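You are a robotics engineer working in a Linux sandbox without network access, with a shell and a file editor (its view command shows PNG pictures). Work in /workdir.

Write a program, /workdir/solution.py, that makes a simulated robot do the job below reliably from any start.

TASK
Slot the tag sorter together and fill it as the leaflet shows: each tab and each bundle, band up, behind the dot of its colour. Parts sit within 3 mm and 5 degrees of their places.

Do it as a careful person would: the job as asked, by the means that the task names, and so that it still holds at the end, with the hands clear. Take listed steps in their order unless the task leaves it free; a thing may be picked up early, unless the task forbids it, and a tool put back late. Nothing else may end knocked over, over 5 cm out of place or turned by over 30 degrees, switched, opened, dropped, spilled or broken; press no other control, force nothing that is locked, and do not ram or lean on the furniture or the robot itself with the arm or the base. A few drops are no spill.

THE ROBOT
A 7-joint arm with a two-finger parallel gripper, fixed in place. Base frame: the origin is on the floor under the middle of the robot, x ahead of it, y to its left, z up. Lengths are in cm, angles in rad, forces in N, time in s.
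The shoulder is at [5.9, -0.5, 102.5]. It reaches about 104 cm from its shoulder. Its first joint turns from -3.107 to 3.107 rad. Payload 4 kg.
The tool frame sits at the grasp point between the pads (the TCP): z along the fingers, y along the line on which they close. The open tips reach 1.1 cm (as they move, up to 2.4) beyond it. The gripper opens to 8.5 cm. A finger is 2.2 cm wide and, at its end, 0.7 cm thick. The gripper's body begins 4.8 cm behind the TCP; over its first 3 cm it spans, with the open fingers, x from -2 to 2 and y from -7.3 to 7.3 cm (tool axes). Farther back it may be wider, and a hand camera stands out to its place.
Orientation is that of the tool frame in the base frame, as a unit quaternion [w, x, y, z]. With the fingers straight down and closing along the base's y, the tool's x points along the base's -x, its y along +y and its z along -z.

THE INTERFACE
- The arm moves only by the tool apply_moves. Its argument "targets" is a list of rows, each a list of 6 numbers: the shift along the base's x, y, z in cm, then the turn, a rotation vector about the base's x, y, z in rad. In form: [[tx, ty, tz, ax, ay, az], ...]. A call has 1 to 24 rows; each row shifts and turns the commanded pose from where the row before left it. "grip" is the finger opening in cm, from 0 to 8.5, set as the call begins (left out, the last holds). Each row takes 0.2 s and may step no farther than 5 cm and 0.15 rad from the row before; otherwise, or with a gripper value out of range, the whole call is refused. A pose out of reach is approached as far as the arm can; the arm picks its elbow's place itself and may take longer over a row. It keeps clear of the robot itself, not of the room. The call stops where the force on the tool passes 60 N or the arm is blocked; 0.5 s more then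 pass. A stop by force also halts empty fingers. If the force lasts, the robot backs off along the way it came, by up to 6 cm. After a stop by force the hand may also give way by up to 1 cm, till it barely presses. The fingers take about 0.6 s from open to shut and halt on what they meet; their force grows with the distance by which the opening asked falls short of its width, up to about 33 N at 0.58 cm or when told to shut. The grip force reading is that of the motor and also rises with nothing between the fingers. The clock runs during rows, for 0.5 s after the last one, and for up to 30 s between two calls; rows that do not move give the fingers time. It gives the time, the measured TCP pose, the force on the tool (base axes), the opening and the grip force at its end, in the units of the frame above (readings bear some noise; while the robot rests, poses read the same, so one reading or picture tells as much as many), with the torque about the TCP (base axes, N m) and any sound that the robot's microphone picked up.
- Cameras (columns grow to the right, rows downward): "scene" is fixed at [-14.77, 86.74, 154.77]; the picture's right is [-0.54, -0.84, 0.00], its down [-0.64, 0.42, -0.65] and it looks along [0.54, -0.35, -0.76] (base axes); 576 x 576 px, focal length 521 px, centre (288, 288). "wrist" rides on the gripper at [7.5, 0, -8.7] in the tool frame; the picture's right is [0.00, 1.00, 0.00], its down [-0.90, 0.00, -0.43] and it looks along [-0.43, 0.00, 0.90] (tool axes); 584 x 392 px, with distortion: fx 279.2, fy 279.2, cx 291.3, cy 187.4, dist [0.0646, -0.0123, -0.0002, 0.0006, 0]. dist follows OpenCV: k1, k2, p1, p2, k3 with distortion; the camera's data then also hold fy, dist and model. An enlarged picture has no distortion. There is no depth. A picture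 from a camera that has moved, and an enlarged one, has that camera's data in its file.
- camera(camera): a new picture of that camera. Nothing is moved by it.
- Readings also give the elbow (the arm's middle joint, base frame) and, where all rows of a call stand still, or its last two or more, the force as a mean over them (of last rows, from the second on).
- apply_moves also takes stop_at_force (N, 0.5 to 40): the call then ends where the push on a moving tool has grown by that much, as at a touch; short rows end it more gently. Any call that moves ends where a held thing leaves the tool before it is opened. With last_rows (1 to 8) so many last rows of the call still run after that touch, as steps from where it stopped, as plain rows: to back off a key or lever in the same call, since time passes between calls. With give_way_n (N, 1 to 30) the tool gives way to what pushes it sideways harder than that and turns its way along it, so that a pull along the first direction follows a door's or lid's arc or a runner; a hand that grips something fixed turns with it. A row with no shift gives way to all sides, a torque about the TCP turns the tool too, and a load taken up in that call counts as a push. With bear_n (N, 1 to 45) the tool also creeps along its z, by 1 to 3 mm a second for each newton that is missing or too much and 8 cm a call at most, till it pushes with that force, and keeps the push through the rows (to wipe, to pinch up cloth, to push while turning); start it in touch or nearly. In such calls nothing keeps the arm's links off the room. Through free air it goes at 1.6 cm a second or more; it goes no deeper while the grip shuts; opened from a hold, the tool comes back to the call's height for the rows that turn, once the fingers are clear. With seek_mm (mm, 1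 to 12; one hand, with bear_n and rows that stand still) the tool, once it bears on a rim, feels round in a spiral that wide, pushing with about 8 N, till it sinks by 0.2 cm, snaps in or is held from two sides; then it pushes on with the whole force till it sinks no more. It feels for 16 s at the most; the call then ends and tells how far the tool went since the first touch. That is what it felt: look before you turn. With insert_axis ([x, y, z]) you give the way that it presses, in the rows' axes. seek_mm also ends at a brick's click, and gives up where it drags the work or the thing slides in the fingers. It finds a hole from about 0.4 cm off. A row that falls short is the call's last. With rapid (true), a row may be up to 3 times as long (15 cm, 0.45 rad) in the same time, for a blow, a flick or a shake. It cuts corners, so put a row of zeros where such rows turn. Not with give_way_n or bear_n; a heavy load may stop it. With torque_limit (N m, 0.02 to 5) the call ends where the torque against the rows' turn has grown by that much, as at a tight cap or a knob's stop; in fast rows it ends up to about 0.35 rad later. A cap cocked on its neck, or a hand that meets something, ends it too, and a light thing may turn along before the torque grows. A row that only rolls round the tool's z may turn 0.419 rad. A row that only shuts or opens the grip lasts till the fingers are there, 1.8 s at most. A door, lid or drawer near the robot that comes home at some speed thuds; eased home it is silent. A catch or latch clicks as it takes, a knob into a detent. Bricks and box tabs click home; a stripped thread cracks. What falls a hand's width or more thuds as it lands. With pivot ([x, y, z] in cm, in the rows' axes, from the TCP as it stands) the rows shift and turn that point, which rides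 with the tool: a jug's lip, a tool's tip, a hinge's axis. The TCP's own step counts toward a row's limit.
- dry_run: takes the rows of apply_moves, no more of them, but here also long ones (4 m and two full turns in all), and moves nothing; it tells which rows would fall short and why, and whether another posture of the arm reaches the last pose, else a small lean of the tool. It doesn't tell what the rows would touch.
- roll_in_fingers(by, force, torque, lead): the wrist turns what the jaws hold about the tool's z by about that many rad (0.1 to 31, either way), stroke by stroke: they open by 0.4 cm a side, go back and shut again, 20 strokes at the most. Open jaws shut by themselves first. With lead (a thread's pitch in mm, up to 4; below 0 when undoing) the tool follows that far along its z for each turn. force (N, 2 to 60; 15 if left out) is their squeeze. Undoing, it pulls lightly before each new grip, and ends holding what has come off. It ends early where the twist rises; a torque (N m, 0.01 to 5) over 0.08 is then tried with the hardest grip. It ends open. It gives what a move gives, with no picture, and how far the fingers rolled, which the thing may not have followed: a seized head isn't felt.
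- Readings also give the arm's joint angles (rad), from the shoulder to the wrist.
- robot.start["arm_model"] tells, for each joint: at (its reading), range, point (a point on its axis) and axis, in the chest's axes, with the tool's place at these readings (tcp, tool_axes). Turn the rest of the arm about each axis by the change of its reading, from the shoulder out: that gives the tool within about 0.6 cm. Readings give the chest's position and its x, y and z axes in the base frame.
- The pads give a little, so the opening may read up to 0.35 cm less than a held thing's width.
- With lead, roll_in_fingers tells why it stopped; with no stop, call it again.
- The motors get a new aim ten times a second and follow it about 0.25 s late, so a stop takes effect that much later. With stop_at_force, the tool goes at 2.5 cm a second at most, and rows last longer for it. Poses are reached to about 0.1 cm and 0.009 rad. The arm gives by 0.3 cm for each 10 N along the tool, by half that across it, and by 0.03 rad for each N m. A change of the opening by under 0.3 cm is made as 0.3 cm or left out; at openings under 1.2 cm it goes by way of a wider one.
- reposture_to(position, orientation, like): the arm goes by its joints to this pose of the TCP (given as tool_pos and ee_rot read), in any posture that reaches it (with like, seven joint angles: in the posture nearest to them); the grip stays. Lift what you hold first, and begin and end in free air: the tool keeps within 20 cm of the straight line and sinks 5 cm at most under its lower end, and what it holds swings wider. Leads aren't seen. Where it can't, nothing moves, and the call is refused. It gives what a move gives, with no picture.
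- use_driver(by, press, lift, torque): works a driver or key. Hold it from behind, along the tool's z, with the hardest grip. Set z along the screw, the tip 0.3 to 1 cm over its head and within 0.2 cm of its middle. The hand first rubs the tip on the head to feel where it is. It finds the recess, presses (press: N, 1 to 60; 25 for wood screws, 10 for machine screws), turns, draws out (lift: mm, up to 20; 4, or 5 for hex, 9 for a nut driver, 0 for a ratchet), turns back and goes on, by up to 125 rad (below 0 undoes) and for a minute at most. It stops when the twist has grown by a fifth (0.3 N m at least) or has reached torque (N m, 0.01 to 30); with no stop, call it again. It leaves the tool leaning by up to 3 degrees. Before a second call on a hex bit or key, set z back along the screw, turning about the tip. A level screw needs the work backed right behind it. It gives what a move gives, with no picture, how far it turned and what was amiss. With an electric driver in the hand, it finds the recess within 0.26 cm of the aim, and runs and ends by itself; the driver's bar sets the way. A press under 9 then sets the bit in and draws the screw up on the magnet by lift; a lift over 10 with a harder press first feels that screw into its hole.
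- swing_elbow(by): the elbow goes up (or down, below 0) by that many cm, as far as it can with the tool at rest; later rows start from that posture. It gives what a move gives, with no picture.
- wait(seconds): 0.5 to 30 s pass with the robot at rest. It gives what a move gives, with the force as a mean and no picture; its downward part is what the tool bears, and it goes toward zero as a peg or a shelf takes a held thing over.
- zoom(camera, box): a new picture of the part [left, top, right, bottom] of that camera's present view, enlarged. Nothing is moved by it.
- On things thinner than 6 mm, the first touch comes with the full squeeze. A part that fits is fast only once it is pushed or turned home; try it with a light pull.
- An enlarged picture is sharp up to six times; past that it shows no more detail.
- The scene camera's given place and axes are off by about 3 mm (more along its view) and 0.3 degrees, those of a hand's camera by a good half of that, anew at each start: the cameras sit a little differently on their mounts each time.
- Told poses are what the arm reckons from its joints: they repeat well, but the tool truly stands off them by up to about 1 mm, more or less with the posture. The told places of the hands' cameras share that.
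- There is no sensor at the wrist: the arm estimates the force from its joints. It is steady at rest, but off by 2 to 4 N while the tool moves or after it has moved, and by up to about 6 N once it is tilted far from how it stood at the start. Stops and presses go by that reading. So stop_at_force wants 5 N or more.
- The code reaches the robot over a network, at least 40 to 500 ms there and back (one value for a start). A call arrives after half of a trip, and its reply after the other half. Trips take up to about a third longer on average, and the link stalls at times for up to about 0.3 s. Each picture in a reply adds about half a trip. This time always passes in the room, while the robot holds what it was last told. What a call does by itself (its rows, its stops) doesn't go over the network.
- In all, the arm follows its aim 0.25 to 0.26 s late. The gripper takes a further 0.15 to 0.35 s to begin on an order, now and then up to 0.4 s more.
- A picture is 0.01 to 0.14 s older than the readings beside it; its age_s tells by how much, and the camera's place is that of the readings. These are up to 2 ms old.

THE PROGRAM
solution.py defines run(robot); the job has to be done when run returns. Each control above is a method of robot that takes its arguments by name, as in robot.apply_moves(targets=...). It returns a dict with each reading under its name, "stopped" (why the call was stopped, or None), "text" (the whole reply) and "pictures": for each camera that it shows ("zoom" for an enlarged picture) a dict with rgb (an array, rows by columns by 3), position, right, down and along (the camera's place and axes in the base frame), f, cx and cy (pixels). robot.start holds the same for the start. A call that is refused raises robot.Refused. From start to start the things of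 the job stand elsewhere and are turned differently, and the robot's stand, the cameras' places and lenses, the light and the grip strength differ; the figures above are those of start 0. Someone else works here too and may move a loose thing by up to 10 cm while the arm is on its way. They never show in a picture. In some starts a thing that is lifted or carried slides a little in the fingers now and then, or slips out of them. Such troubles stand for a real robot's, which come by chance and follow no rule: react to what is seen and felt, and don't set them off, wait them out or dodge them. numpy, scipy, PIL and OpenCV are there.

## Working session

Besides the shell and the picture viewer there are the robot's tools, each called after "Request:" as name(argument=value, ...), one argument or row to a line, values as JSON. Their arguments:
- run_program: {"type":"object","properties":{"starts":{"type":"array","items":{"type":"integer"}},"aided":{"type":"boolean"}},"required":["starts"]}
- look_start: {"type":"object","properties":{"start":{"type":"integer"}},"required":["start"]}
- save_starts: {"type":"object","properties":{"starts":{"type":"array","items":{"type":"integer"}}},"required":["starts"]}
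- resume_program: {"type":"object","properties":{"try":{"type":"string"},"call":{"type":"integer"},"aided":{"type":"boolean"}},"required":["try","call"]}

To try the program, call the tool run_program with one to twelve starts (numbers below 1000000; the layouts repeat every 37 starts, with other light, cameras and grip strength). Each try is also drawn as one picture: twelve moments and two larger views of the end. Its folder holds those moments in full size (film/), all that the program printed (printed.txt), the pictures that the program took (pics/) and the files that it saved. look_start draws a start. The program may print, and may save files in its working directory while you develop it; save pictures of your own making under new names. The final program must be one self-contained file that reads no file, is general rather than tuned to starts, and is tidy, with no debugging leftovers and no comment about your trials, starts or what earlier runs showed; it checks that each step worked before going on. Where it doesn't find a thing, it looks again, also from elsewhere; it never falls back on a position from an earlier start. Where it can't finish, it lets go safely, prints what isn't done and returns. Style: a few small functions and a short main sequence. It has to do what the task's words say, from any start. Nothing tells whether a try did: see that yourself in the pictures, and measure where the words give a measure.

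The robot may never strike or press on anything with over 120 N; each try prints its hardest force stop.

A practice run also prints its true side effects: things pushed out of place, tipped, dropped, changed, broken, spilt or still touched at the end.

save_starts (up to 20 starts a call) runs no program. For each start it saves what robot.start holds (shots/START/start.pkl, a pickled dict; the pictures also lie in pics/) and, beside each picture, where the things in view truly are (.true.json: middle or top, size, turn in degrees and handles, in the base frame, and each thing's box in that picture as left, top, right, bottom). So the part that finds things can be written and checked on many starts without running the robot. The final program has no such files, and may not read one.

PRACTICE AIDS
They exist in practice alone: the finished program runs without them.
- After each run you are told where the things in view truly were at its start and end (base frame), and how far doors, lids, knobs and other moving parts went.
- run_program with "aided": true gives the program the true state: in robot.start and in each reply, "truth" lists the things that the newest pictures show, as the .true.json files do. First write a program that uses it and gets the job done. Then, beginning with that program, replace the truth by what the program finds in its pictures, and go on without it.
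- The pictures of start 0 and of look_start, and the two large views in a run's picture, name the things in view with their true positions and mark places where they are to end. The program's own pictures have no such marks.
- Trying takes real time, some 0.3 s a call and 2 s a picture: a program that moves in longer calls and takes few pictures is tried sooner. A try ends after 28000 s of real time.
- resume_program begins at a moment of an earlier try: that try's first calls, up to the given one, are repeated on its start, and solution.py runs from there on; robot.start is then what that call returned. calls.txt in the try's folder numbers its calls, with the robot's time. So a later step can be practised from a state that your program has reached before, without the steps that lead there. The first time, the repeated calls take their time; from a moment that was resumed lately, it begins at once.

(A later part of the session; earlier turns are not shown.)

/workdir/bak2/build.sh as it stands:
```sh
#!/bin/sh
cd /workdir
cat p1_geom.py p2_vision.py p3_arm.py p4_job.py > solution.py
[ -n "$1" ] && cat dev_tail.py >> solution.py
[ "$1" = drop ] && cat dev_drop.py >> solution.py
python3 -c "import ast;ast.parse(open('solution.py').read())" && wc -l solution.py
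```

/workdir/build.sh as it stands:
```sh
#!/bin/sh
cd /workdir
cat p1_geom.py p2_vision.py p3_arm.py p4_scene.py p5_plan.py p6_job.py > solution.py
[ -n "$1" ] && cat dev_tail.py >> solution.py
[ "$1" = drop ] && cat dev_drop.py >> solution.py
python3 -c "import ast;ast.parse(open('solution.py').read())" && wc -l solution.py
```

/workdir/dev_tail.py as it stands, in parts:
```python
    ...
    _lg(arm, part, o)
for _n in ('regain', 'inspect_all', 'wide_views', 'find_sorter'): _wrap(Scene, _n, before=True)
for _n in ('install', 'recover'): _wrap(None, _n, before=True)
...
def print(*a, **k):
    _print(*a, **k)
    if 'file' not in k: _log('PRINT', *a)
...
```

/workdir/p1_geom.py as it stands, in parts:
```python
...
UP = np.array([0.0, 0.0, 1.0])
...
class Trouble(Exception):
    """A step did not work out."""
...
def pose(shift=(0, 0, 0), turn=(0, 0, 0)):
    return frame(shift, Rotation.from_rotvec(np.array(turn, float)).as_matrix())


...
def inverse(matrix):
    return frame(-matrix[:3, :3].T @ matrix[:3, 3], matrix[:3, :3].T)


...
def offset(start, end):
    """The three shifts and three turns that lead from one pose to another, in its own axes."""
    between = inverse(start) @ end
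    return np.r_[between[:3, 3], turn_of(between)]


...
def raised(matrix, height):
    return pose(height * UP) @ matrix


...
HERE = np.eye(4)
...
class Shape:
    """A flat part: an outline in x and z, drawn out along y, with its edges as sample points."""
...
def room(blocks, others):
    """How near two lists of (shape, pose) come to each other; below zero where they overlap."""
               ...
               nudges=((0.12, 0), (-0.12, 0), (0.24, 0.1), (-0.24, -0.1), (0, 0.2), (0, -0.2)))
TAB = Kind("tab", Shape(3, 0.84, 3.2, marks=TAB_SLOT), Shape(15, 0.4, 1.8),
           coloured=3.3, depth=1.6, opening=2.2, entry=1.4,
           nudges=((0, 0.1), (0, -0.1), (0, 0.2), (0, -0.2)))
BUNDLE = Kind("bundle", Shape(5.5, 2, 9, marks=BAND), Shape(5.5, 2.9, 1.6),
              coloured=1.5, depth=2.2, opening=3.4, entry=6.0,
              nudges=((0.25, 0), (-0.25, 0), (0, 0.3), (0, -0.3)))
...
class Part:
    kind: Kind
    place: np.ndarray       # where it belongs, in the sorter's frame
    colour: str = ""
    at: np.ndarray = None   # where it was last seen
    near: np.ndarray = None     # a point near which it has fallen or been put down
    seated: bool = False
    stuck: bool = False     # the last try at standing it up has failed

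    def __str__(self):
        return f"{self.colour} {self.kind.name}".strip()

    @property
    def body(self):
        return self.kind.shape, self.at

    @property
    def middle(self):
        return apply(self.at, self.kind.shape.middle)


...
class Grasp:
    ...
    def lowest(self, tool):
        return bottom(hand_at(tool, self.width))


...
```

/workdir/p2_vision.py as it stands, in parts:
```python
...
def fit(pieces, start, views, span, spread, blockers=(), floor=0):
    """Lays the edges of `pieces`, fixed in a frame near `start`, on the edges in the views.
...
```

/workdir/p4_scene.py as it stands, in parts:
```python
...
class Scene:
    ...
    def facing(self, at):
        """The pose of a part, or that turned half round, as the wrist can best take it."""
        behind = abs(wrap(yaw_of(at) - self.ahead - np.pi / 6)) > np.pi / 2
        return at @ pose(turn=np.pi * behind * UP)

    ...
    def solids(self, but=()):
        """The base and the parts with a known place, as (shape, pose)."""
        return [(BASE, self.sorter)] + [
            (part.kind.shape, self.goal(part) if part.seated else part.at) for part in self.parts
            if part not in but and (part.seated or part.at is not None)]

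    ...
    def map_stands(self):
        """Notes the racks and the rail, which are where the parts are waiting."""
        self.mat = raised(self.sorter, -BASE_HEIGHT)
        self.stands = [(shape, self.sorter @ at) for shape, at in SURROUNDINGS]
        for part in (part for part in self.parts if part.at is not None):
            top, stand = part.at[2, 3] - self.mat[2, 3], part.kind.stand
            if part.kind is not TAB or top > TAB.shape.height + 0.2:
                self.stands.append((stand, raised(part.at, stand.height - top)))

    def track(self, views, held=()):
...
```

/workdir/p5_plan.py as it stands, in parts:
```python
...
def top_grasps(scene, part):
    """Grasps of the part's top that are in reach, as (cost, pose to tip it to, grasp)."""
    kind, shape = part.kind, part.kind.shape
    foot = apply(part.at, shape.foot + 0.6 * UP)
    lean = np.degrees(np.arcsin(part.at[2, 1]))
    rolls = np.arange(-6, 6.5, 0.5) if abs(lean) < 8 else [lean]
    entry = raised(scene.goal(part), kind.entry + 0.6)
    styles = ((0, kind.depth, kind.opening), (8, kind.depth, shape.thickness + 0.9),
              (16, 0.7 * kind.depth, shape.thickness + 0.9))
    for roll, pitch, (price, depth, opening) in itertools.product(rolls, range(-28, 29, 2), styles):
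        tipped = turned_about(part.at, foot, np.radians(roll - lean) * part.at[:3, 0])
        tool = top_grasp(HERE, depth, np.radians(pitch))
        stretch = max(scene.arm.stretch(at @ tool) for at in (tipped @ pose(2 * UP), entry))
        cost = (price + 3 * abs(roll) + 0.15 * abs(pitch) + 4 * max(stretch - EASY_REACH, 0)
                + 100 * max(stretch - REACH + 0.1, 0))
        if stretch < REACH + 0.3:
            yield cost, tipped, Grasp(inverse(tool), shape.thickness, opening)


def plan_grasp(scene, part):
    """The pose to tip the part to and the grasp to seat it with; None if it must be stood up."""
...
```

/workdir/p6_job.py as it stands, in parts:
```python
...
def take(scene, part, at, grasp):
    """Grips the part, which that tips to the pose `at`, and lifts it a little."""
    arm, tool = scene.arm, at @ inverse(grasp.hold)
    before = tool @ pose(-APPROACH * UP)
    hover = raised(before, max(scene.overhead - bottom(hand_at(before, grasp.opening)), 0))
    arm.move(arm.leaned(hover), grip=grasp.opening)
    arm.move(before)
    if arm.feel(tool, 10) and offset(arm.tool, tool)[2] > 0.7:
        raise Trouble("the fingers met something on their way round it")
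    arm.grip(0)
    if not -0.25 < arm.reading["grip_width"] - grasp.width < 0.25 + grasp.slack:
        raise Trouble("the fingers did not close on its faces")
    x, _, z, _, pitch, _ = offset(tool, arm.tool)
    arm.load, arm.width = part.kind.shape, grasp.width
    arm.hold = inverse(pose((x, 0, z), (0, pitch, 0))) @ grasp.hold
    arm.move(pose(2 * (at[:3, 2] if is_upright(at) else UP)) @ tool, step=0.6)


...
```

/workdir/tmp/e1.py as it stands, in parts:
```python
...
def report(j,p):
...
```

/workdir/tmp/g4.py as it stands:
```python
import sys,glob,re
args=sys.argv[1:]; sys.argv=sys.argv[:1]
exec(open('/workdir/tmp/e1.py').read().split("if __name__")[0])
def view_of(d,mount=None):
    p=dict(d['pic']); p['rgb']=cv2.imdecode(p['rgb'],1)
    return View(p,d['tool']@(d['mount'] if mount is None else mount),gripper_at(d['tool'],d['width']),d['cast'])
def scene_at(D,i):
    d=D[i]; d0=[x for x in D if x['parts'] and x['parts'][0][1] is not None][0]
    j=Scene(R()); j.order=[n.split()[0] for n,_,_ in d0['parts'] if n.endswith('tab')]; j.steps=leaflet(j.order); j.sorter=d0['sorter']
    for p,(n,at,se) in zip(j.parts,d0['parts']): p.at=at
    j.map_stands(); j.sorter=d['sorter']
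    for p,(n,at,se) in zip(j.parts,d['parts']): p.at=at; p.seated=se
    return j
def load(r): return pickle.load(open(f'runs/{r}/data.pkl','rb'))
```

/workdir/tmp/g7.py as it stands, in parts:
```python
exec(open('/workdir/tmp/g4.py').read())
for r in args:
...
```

View /workdir/tmp/y108.png

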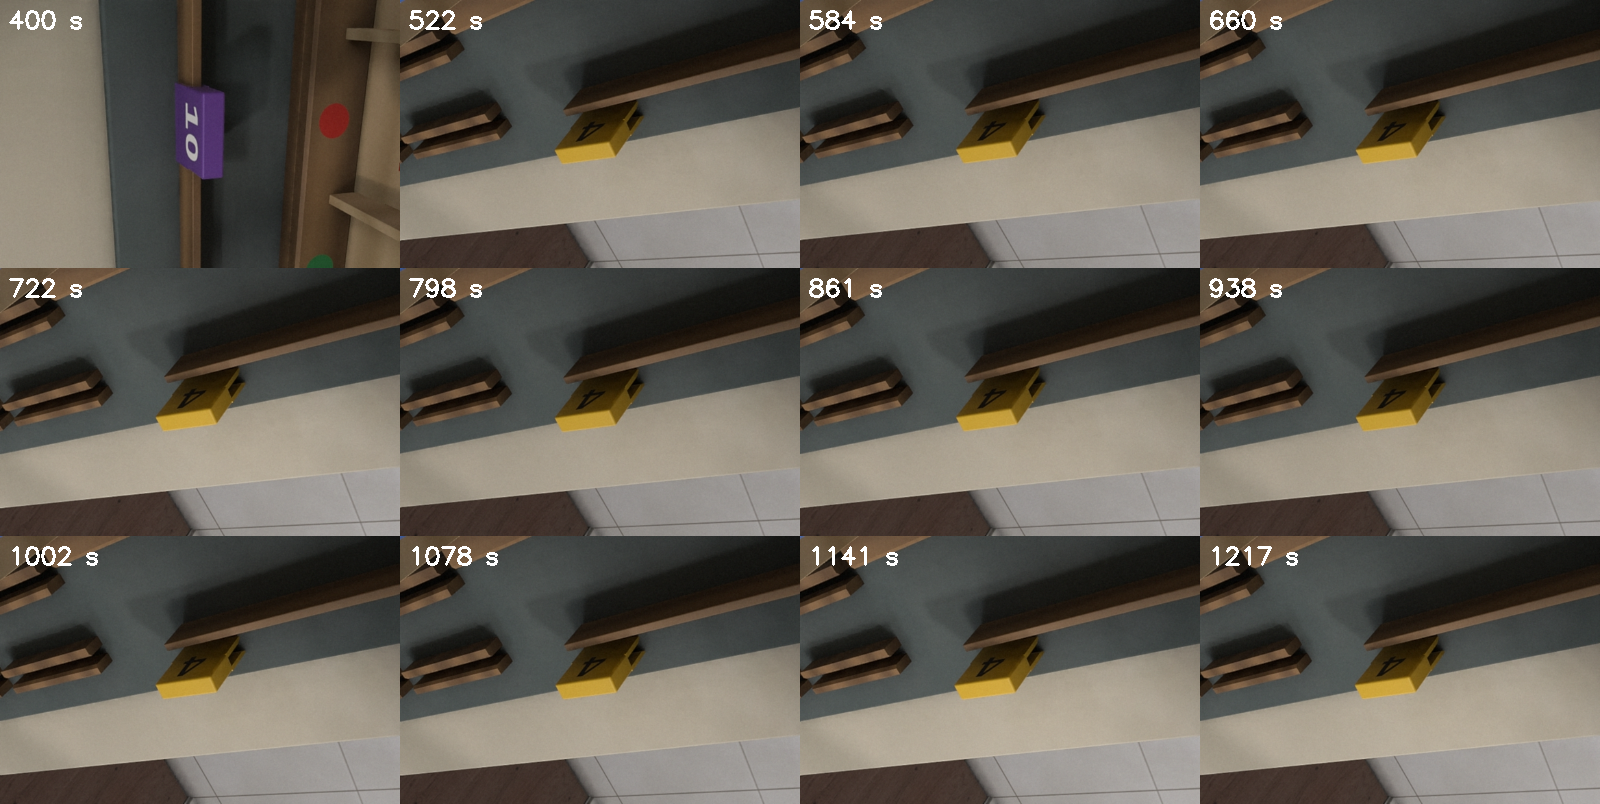

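```bash
cd /workdir && cat > tmp/g8.py <<'EOF'
exec(open('/workdir/tmp/g4.py').read())
for r in ('038_start94','038_start54','038_start84'):
    D=load(r); i=[k for k,x in enumerate(D) if 'inspect_all' in x['tag']]; j=scene_at(D,i[-1]); vs=[view_of(D[k]) for k in i[:6]]
    out=[]
    for L in (28,29,29.5,30,30.5,31,32):
        at,q=fit([(Shape(L,0.4,1.8),HERE)],j.mat@pose((0,-9.5,1.8)),vs,(1,.3,0,0,0,0),(1,.3,.05,1e-3,1e-3,.005),j.solids()); out.append('%.1f: q%.2f u%.2f'%(L,q,offset(j.mat,at)[0]))
    print(r,*out,sep=' | ')
# start 108's tab with the present model
D=load('038_start84'); k=[i for i,x in enumerate(D) if x['parts'] and x['parts'][0][1] is not None][0]; j=scene_at(D,k)
me=[p for p in j.parts if str(p)=='yellow tab'][0]; me.at=j.facing(j.mat@pose((-14.85,-10.96,3.2),np.radians(-3)*UP)); j.map_stands()
for p in j.parts:
    if p is not me and p.kind is not BUNDLE: p.seated=True
print([offset(j.mat,at)[:3] for s,at in j.stands if s is TAB.stand]); report(j,me)
EOF
python3 tmp/g8.py; grep -n "SURROUNDINGS" -A8 p1_geom.py | head -30
```

```text
038_start94 | 28.0: q0.84 u-0.19 | 29.0: q0.87 u0.22 | 29.5: q0.94 u-1.23 | 30.0: q0.94 u-0.97 | 30.5: q0.94 u-0.73 | 31.0: q0.94 u-0.48 | 32.0: q0.97 u0.00
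038_start54 | 28.0: q0.74 u-0.63 | 29.0: q0.77 u0.96 | 29.5: q0.82 u-1.20 | 30.0: q0.85 u-0.94 | 30.5: q0.82 u0.72 | 31.0: q0.82 u-0.45 | 32.0: q0.98 u0.02
038_start84 | 28.0: q0.88 u0.15 | 29.0: q0.89 u-0.24 | 29.5: q0.96 u-1.22 | 30.0: q0.96 u-0.96 | 30.5: q0.95 u-0.72 | 31.0: q0.96 u-0.46 | 32.0: q0.99 u0.00
[array([ 6.48, -9.52,  1.8 ]), array([12.98, -9.53,  1.8 ]), array([-6.51, -9.52,  1.8 ]), array([ 0.  , -9.52,  1.8 ])]
yellow tab up [0. 0. 1.] uv [-14.85 -10.96   1.6 ] DIRECT pitch -24 open 2.2
196:SURROUNDINGS = [(Shape(2, 60, 18), pose((x, 0, 16))) for x in (-47, 47)]
197:SURROUNDINGS.append((Shape(92, 2, 18), pose((0, 28, 16))))
198-BASE = Shape(39, 9.6, BASE_HEIGHT, marks=[edge for dot in DOTS for edge in ring(dot, 0.69)])
199-# One finger, in blocks: shape, gap to the pad's face, distance back from the tip.
200-FINGER = ((Shape(2.2, 0.75, 3.8), 0.0, 0.0), (Shape(2.4, 1.7, 6), 0.1, 1.1),
201-          (Shape(3.4, 3.1, 4), 0.1, 3.4))
202-# The palm, the wrist and the camera: shape, and the middle of its front in the tool's frame.
203-PALM = (Shape(4, 14, 4), (0, 0, -4.0))
204-WRIST_BLOCKS = ((Shape(8.8, 8.8, 28), pose((0, 0, -7.8))), (Shape(8, 11, 4), pose((6, 0, -7.4))))
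205-PAD = np.array([(x, 0, -z) for x in np.arange(-1.05, 1.1, 0.1) for z in np.arange(0.05, 3, 0.1)])
```

```bash
cd /workdir && cp p[1-6]_*.py bak3/ && python3 - <<'EOF'
def sub(f,*pairs):
    s=open(f).read()
    for old,new in pairs:
        assert s.count(old)==1,(f,old,s.count(old)); s=s.replace(old,new)
    open(f,'w').write(s)
sub('p1_geom.py',('Shape(15, 0.4, 1.8)','Shape(32, 0.4, 1.8)'),
('''    stuck: bool = False     # the last try at standing it up has failed
''','''    stuck: bool = False     # the last try at standing it up has failed
    snags: int = 0          # how often the fingers have met something on their way round it
'''))
sub('p4_scene.py',('''            if part.kind is not TAB or top > TAB.shape.height + 0.2:
                self.stands.append((stand, raised(part.at, stand.height - top)))
''','''            if part.kind is not TAB:
                self.stands.append((stand, raised(part.at, stand.height - top)))
            elif top > TAB.shape.height + 0.2:      # on the rail, which runs along the base
                side = offset(self.mat, part.at)[1]
                self.stands.append((stand, self.mat @ pose((0, side, stand.height))))
'''))
sub('p5_plan.py',('''              (16, 0.7 * kind.depth, shape.thickness + 0.9))
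''','''              (16, 0.7 * kind.depth, shape.thickness + 0.9))[part.snags % 3:]
'''))
sub('p6_job.py',('''> 0.7:
        raise Trouble("the fingers met''','''> 0.7:
        part.snags += 1
        raise Trouble("the fingers met'''))
EOF
cat > tmp/g9.py <<'EOF'
exec(open('/workdir/tmp/g4.py').read())
D=load('038_start84'); k=[i for i,x in enumerate(D) if x['parts'] and x['parts'][0][1] is not None][0]; j=scene_at(D,k)
me=[p for p in j.parts if str(p)=='yellow tab'][0]
for p in j.parts:
    if p is not me and p.kind is not BUNDLE: p.seated=True
rng=np.random.default_rng(1); cases=[(-14.85,-10.96,-3)]; rail=[(s,a) for s,a in j.stands if s is TAB.stand][:1]
while len(cases)<40:
    c=(rng.choice([-13,13,-6.5])+rng.uniform(-2.5,2.5),-9.5+rng.uniform(-2.5,2.5),rng.uniform(-90,90) if rng.random()<.5 else rng.uniform(-15,15))
    if room([(TAB.shape,j.mat@pose((*c[:2],3.2),np.radians(c[2])*UP))],rail)>.1: cases.append(c)
for c in cases:
    me.at=j.facing(j.mat@pose((*c[:2],3.2),np.radians(c[2])*UP)); pl=plan_grasp(j,me)
    print(np.round(c,1),'NONE' if pl is None else 'pitch %.0f open %.1f tip %.1f'%(np.degrees(np.arcsin(pl[1].hold[0,2])),pl[1].opening,pl[1].lowest(pl[0]@inverse(pl[1].hold))-j.mat[2,3]),end=' | ',flush=True)
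EOF
python3 tmp/g9.py; ./build.sh dev && python3 -m py_compile solution.py
```

```text
[-14.8 -11.   -3. ] pitch 0 open 1.7 tip 2.1 | [ 15.3 -11.3  -5.6] pitch 0 open 1.7 tip 2.1 | [12.6 -7.9  8.9] pitch 0 open 1.7 tip 2.1 | [-7.7 -8.2 -2.7] pitch 0 open 1.7 tip 2.1 | [-10.6  -7.2   1.2] pitch -6 open 1.7 tip 1.8 | [ -8.2  -7.2 -11.5] pitch 0 open 2.2 tip 1.6 | [-12.4  -8.1  12.5] pitch 0 open 1.7 tip 2.1 | [10.9 -7.7 11.3] pitch 0 open 1.7 tip 2.1 | [-5.  -7.2 -3.2] pitch -10 open 2.2 tip 1.4 | [-4.4 -7.9  4.8] pitch 0 open 1.7 tip 2.1 | [-11.7 -10.9 -13.1] pitch 0 open 1.7 tip 2.1 | [-11.4 -11.2 -33. ] pitch 0 open 1.7 tip 2.1 | [ -6.9 -11.5  -3.6] pitch 0 open 1.7 tip 2.1 | [-12.6  -7.1   8.7] pitch 0 open 2.2 tip 1.6 | [-6.  -7.4  0. ] pitch 0 open 1.7 tip 1.6 | [ -5.1 -10.5   0.8] pitch 0 open 1.7 tip 2.1 | [ 11.2  -7.2 -36.9] pitch 0 open 1.7 tip 1.6 | [ 15.2 -11.    7.7] pitch 0 open 1.7 tip 2.1 | [ 12.7 -11.  -14.5] pitch 0 open 1.7 tip 2.1 | [-7.5 -7.  62.8] pitch 0 open 2.2 tip 1.6 | [-12.5  -7.7   3.1] pitch 0 open 1.7 tip 2.1 | [-12.8  -8.1   3.3] pitch 0 open 1.7 tip 2.1 | [-10.7 -11.2 -10.7] pitch 0 open 1.7 tip 2.1 | [ -7.6 -11.3 -58.5] pitch 26 open 2.2 tip 1.1 | [ -8.9 -11.4 -73.2] pitch 12 open 2.2 tip 1.4 | [ 10.9 -10.9  -6.6] pitch 0 open 1.7 tip 2.1 | [ -7.4 -11.9 -13.1] pitch 0 open 2.2 tip 1.6 | [-8.5 -7.2 -4.9] pitch 6 open 2.2 tip 1.5 | [-15.1  -7.4 -11.5] pitch 0 open 1.7 tip 1.6 | [-13.2 -11.5   3.5] pitch -18 open 1.7 tip 1.3 | [-15.3  -8.   12.5] pitch 0 open 1.7 tip 2.1 | [ -8.7 -11.2   9.1] pitch 0 open 1.7 tip 2.1 | [ 12.8  -7.8 -20.6] pitch 0 open 1.7 tip 2.1 | [ -7.9 -11.3 -14.9] pitch 0 open 1.7 tip 2.1 | [ 10.9 -10.6   9.2] pitch 0 open 1.7 tip 2.1 | [-14.1  -7.9 -11.2] pitch 0 open 1.7 tip 2.1 | [-11.5  -7.8  22.9] pitch 0 open 1.7 tip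 2.1 | [-12.8 -10.9  -6.7] pitch 0 open 1.7 tip 2.1 | [ -6.4 -10.5  -2.7] pitch 0 open 1.7 tip 2.1 | [10.8 -7.9 12.7] pitch 0 open 1.7 tip 2.1 | 1807 solution.py
```

Request:
run_program(
  starts=[108],
)

```text
start 108: the program ran to its end; ended at 856 s after 613 calls; force stops 0; side effects: none; picture: runs/040_start108/film.png
truly, at the start (base frame, cm): long wall middle [40.0, 52.0, 77.1], turned -45.0 degrees; long wall middle [42.8, 54.8, 77.1], turned -45.0 degrees; divider middle [10.0, 57.1, 77.4], turned -45.0 degrees; divider middle [3.9, 63.3, 77.4], turned -45.0 degrees; divider middle [13.2, 60.2, 77.4], turned -45.0 degrees; divider middle [7.0, 66.4, 77.4], turned -45.0 degrees; divider middle [16.3, 63.4, 77.4], turned -45.0 degrees; divider middle [10.1, 69.5, 77.4], turned -45.0 degrees; blue size tab middle [32.2, 35.0, 76.6], turned -45.0 degrees; blue tag bundle middle [55.4, 19.7, 79.1], turned -45.0 degrees; yellow size tab middle [16.1, 49.1, 76.2], turned -48.0 degrees; yellow tag bundle middle [59.4, 23.6, 79.1], turned -45.0 degrees; red size tab middle [36.8, 30.4, 76.6], turned -45.0 degrees; red tag bundle middle [51.5, 15.7, 79.1], turned -45.0 degrees; green size tab middle [23.0, 44.2, 76.6], turned -45.0 degrees; green tag bundle middle [49.4, 25.7, 79.1], turned -45.0 degrees
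truly, at the end (base frame, cm): long wall middle [33.0, 45.1, 78.1], turned -45.0 degrees; long wall middle [35.7, 47.8, 78.1], turned -45.0 degrees; divider middle [22.7, 58.1, 79.2], turned -135.0 degrees; divider middle [32.0, 48.8, 79.2], turned -135.0 degrees; divider middle [27.4, 53.4, 79.2], turned -135.0 degrees; divider middle [41.4, 39.4, 79.2], turned -135.0 degrees; divider middle [36.7, 44.1, 79.2], turned -135.0 degrees; divider middle [46.0, 34.8, 79.2], turned -135.0 degrees; blue size tab middle [23.7, 54.4, 80.8], turned -45.0 degrees; blue tag bundle middle [25.0, 55.6, 80.9], turned -45.0 degrees; yellow size tab middle [28.3, 49.8, 80.8], turned -45.0 degrees; yellow tag bundle middle [29.7, 51.1, 80.9], turned -45.0 degrees; red size tab middle [33.0, 45.1, 80.8], turned -45.0 degrees; red tag bundle middle [34.4, 46.4, 80.9], turned -45.0 degrees; green size tab middle [37.6, 40.4, 80.8], turned -45.0 degrees; green tag bundle middle [39.0, 41.8, 80.9], turned -45.0 degrees
divider: it slipped out of the fingers
The sorter is built and filled.
```

```bash
cd /workdir && ./build.sh && python3 -m py_compile solution.py && awk 'length>100' solution.py | wc -l; grep -c "open(\|pickle\|_log\|truth" solution.py; diff bak2/solution_run039.py solution.py; cp solution.py bak2/solution_run041.py
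```

```text
1702 solution.py
0
0
273c273
< TAB = Kind("tab", Shape(3, 0.84, 3.2, marks=TAB_SLOT), Shape(15, 0.4, 1.8),
---
> TAB = Kind("tab", Shape(3, 0.84, 3.2, marks=TAB_SLOT), Shape(32, 0.4, 1.8),
289a290
>     snags: int = 0          # how often the fingers have met something on their way round it
1130c1131
<             if part.kind is not TAB or top > TAB.shape.height + 0.2:
---
>             if part.kind is not TAB:
1131a1133,1135
>             elif top > TAB.shape.height + 0.2:      # on the rail, which runs along the base
>                 side = offset(self.mat, part.at)[1]
>                 self.stands.append((stand, self.mat @ pose((0, side, stand.height))))
1330c1334
<               (16, 0.7 * kind.depth, shape.thickness + 0.9))
---
>               (16, 0.7 * kind.depth, shape.thickness + 0.9))[part.snags % 3:]
1463a1468
>         part.snags += 1
```

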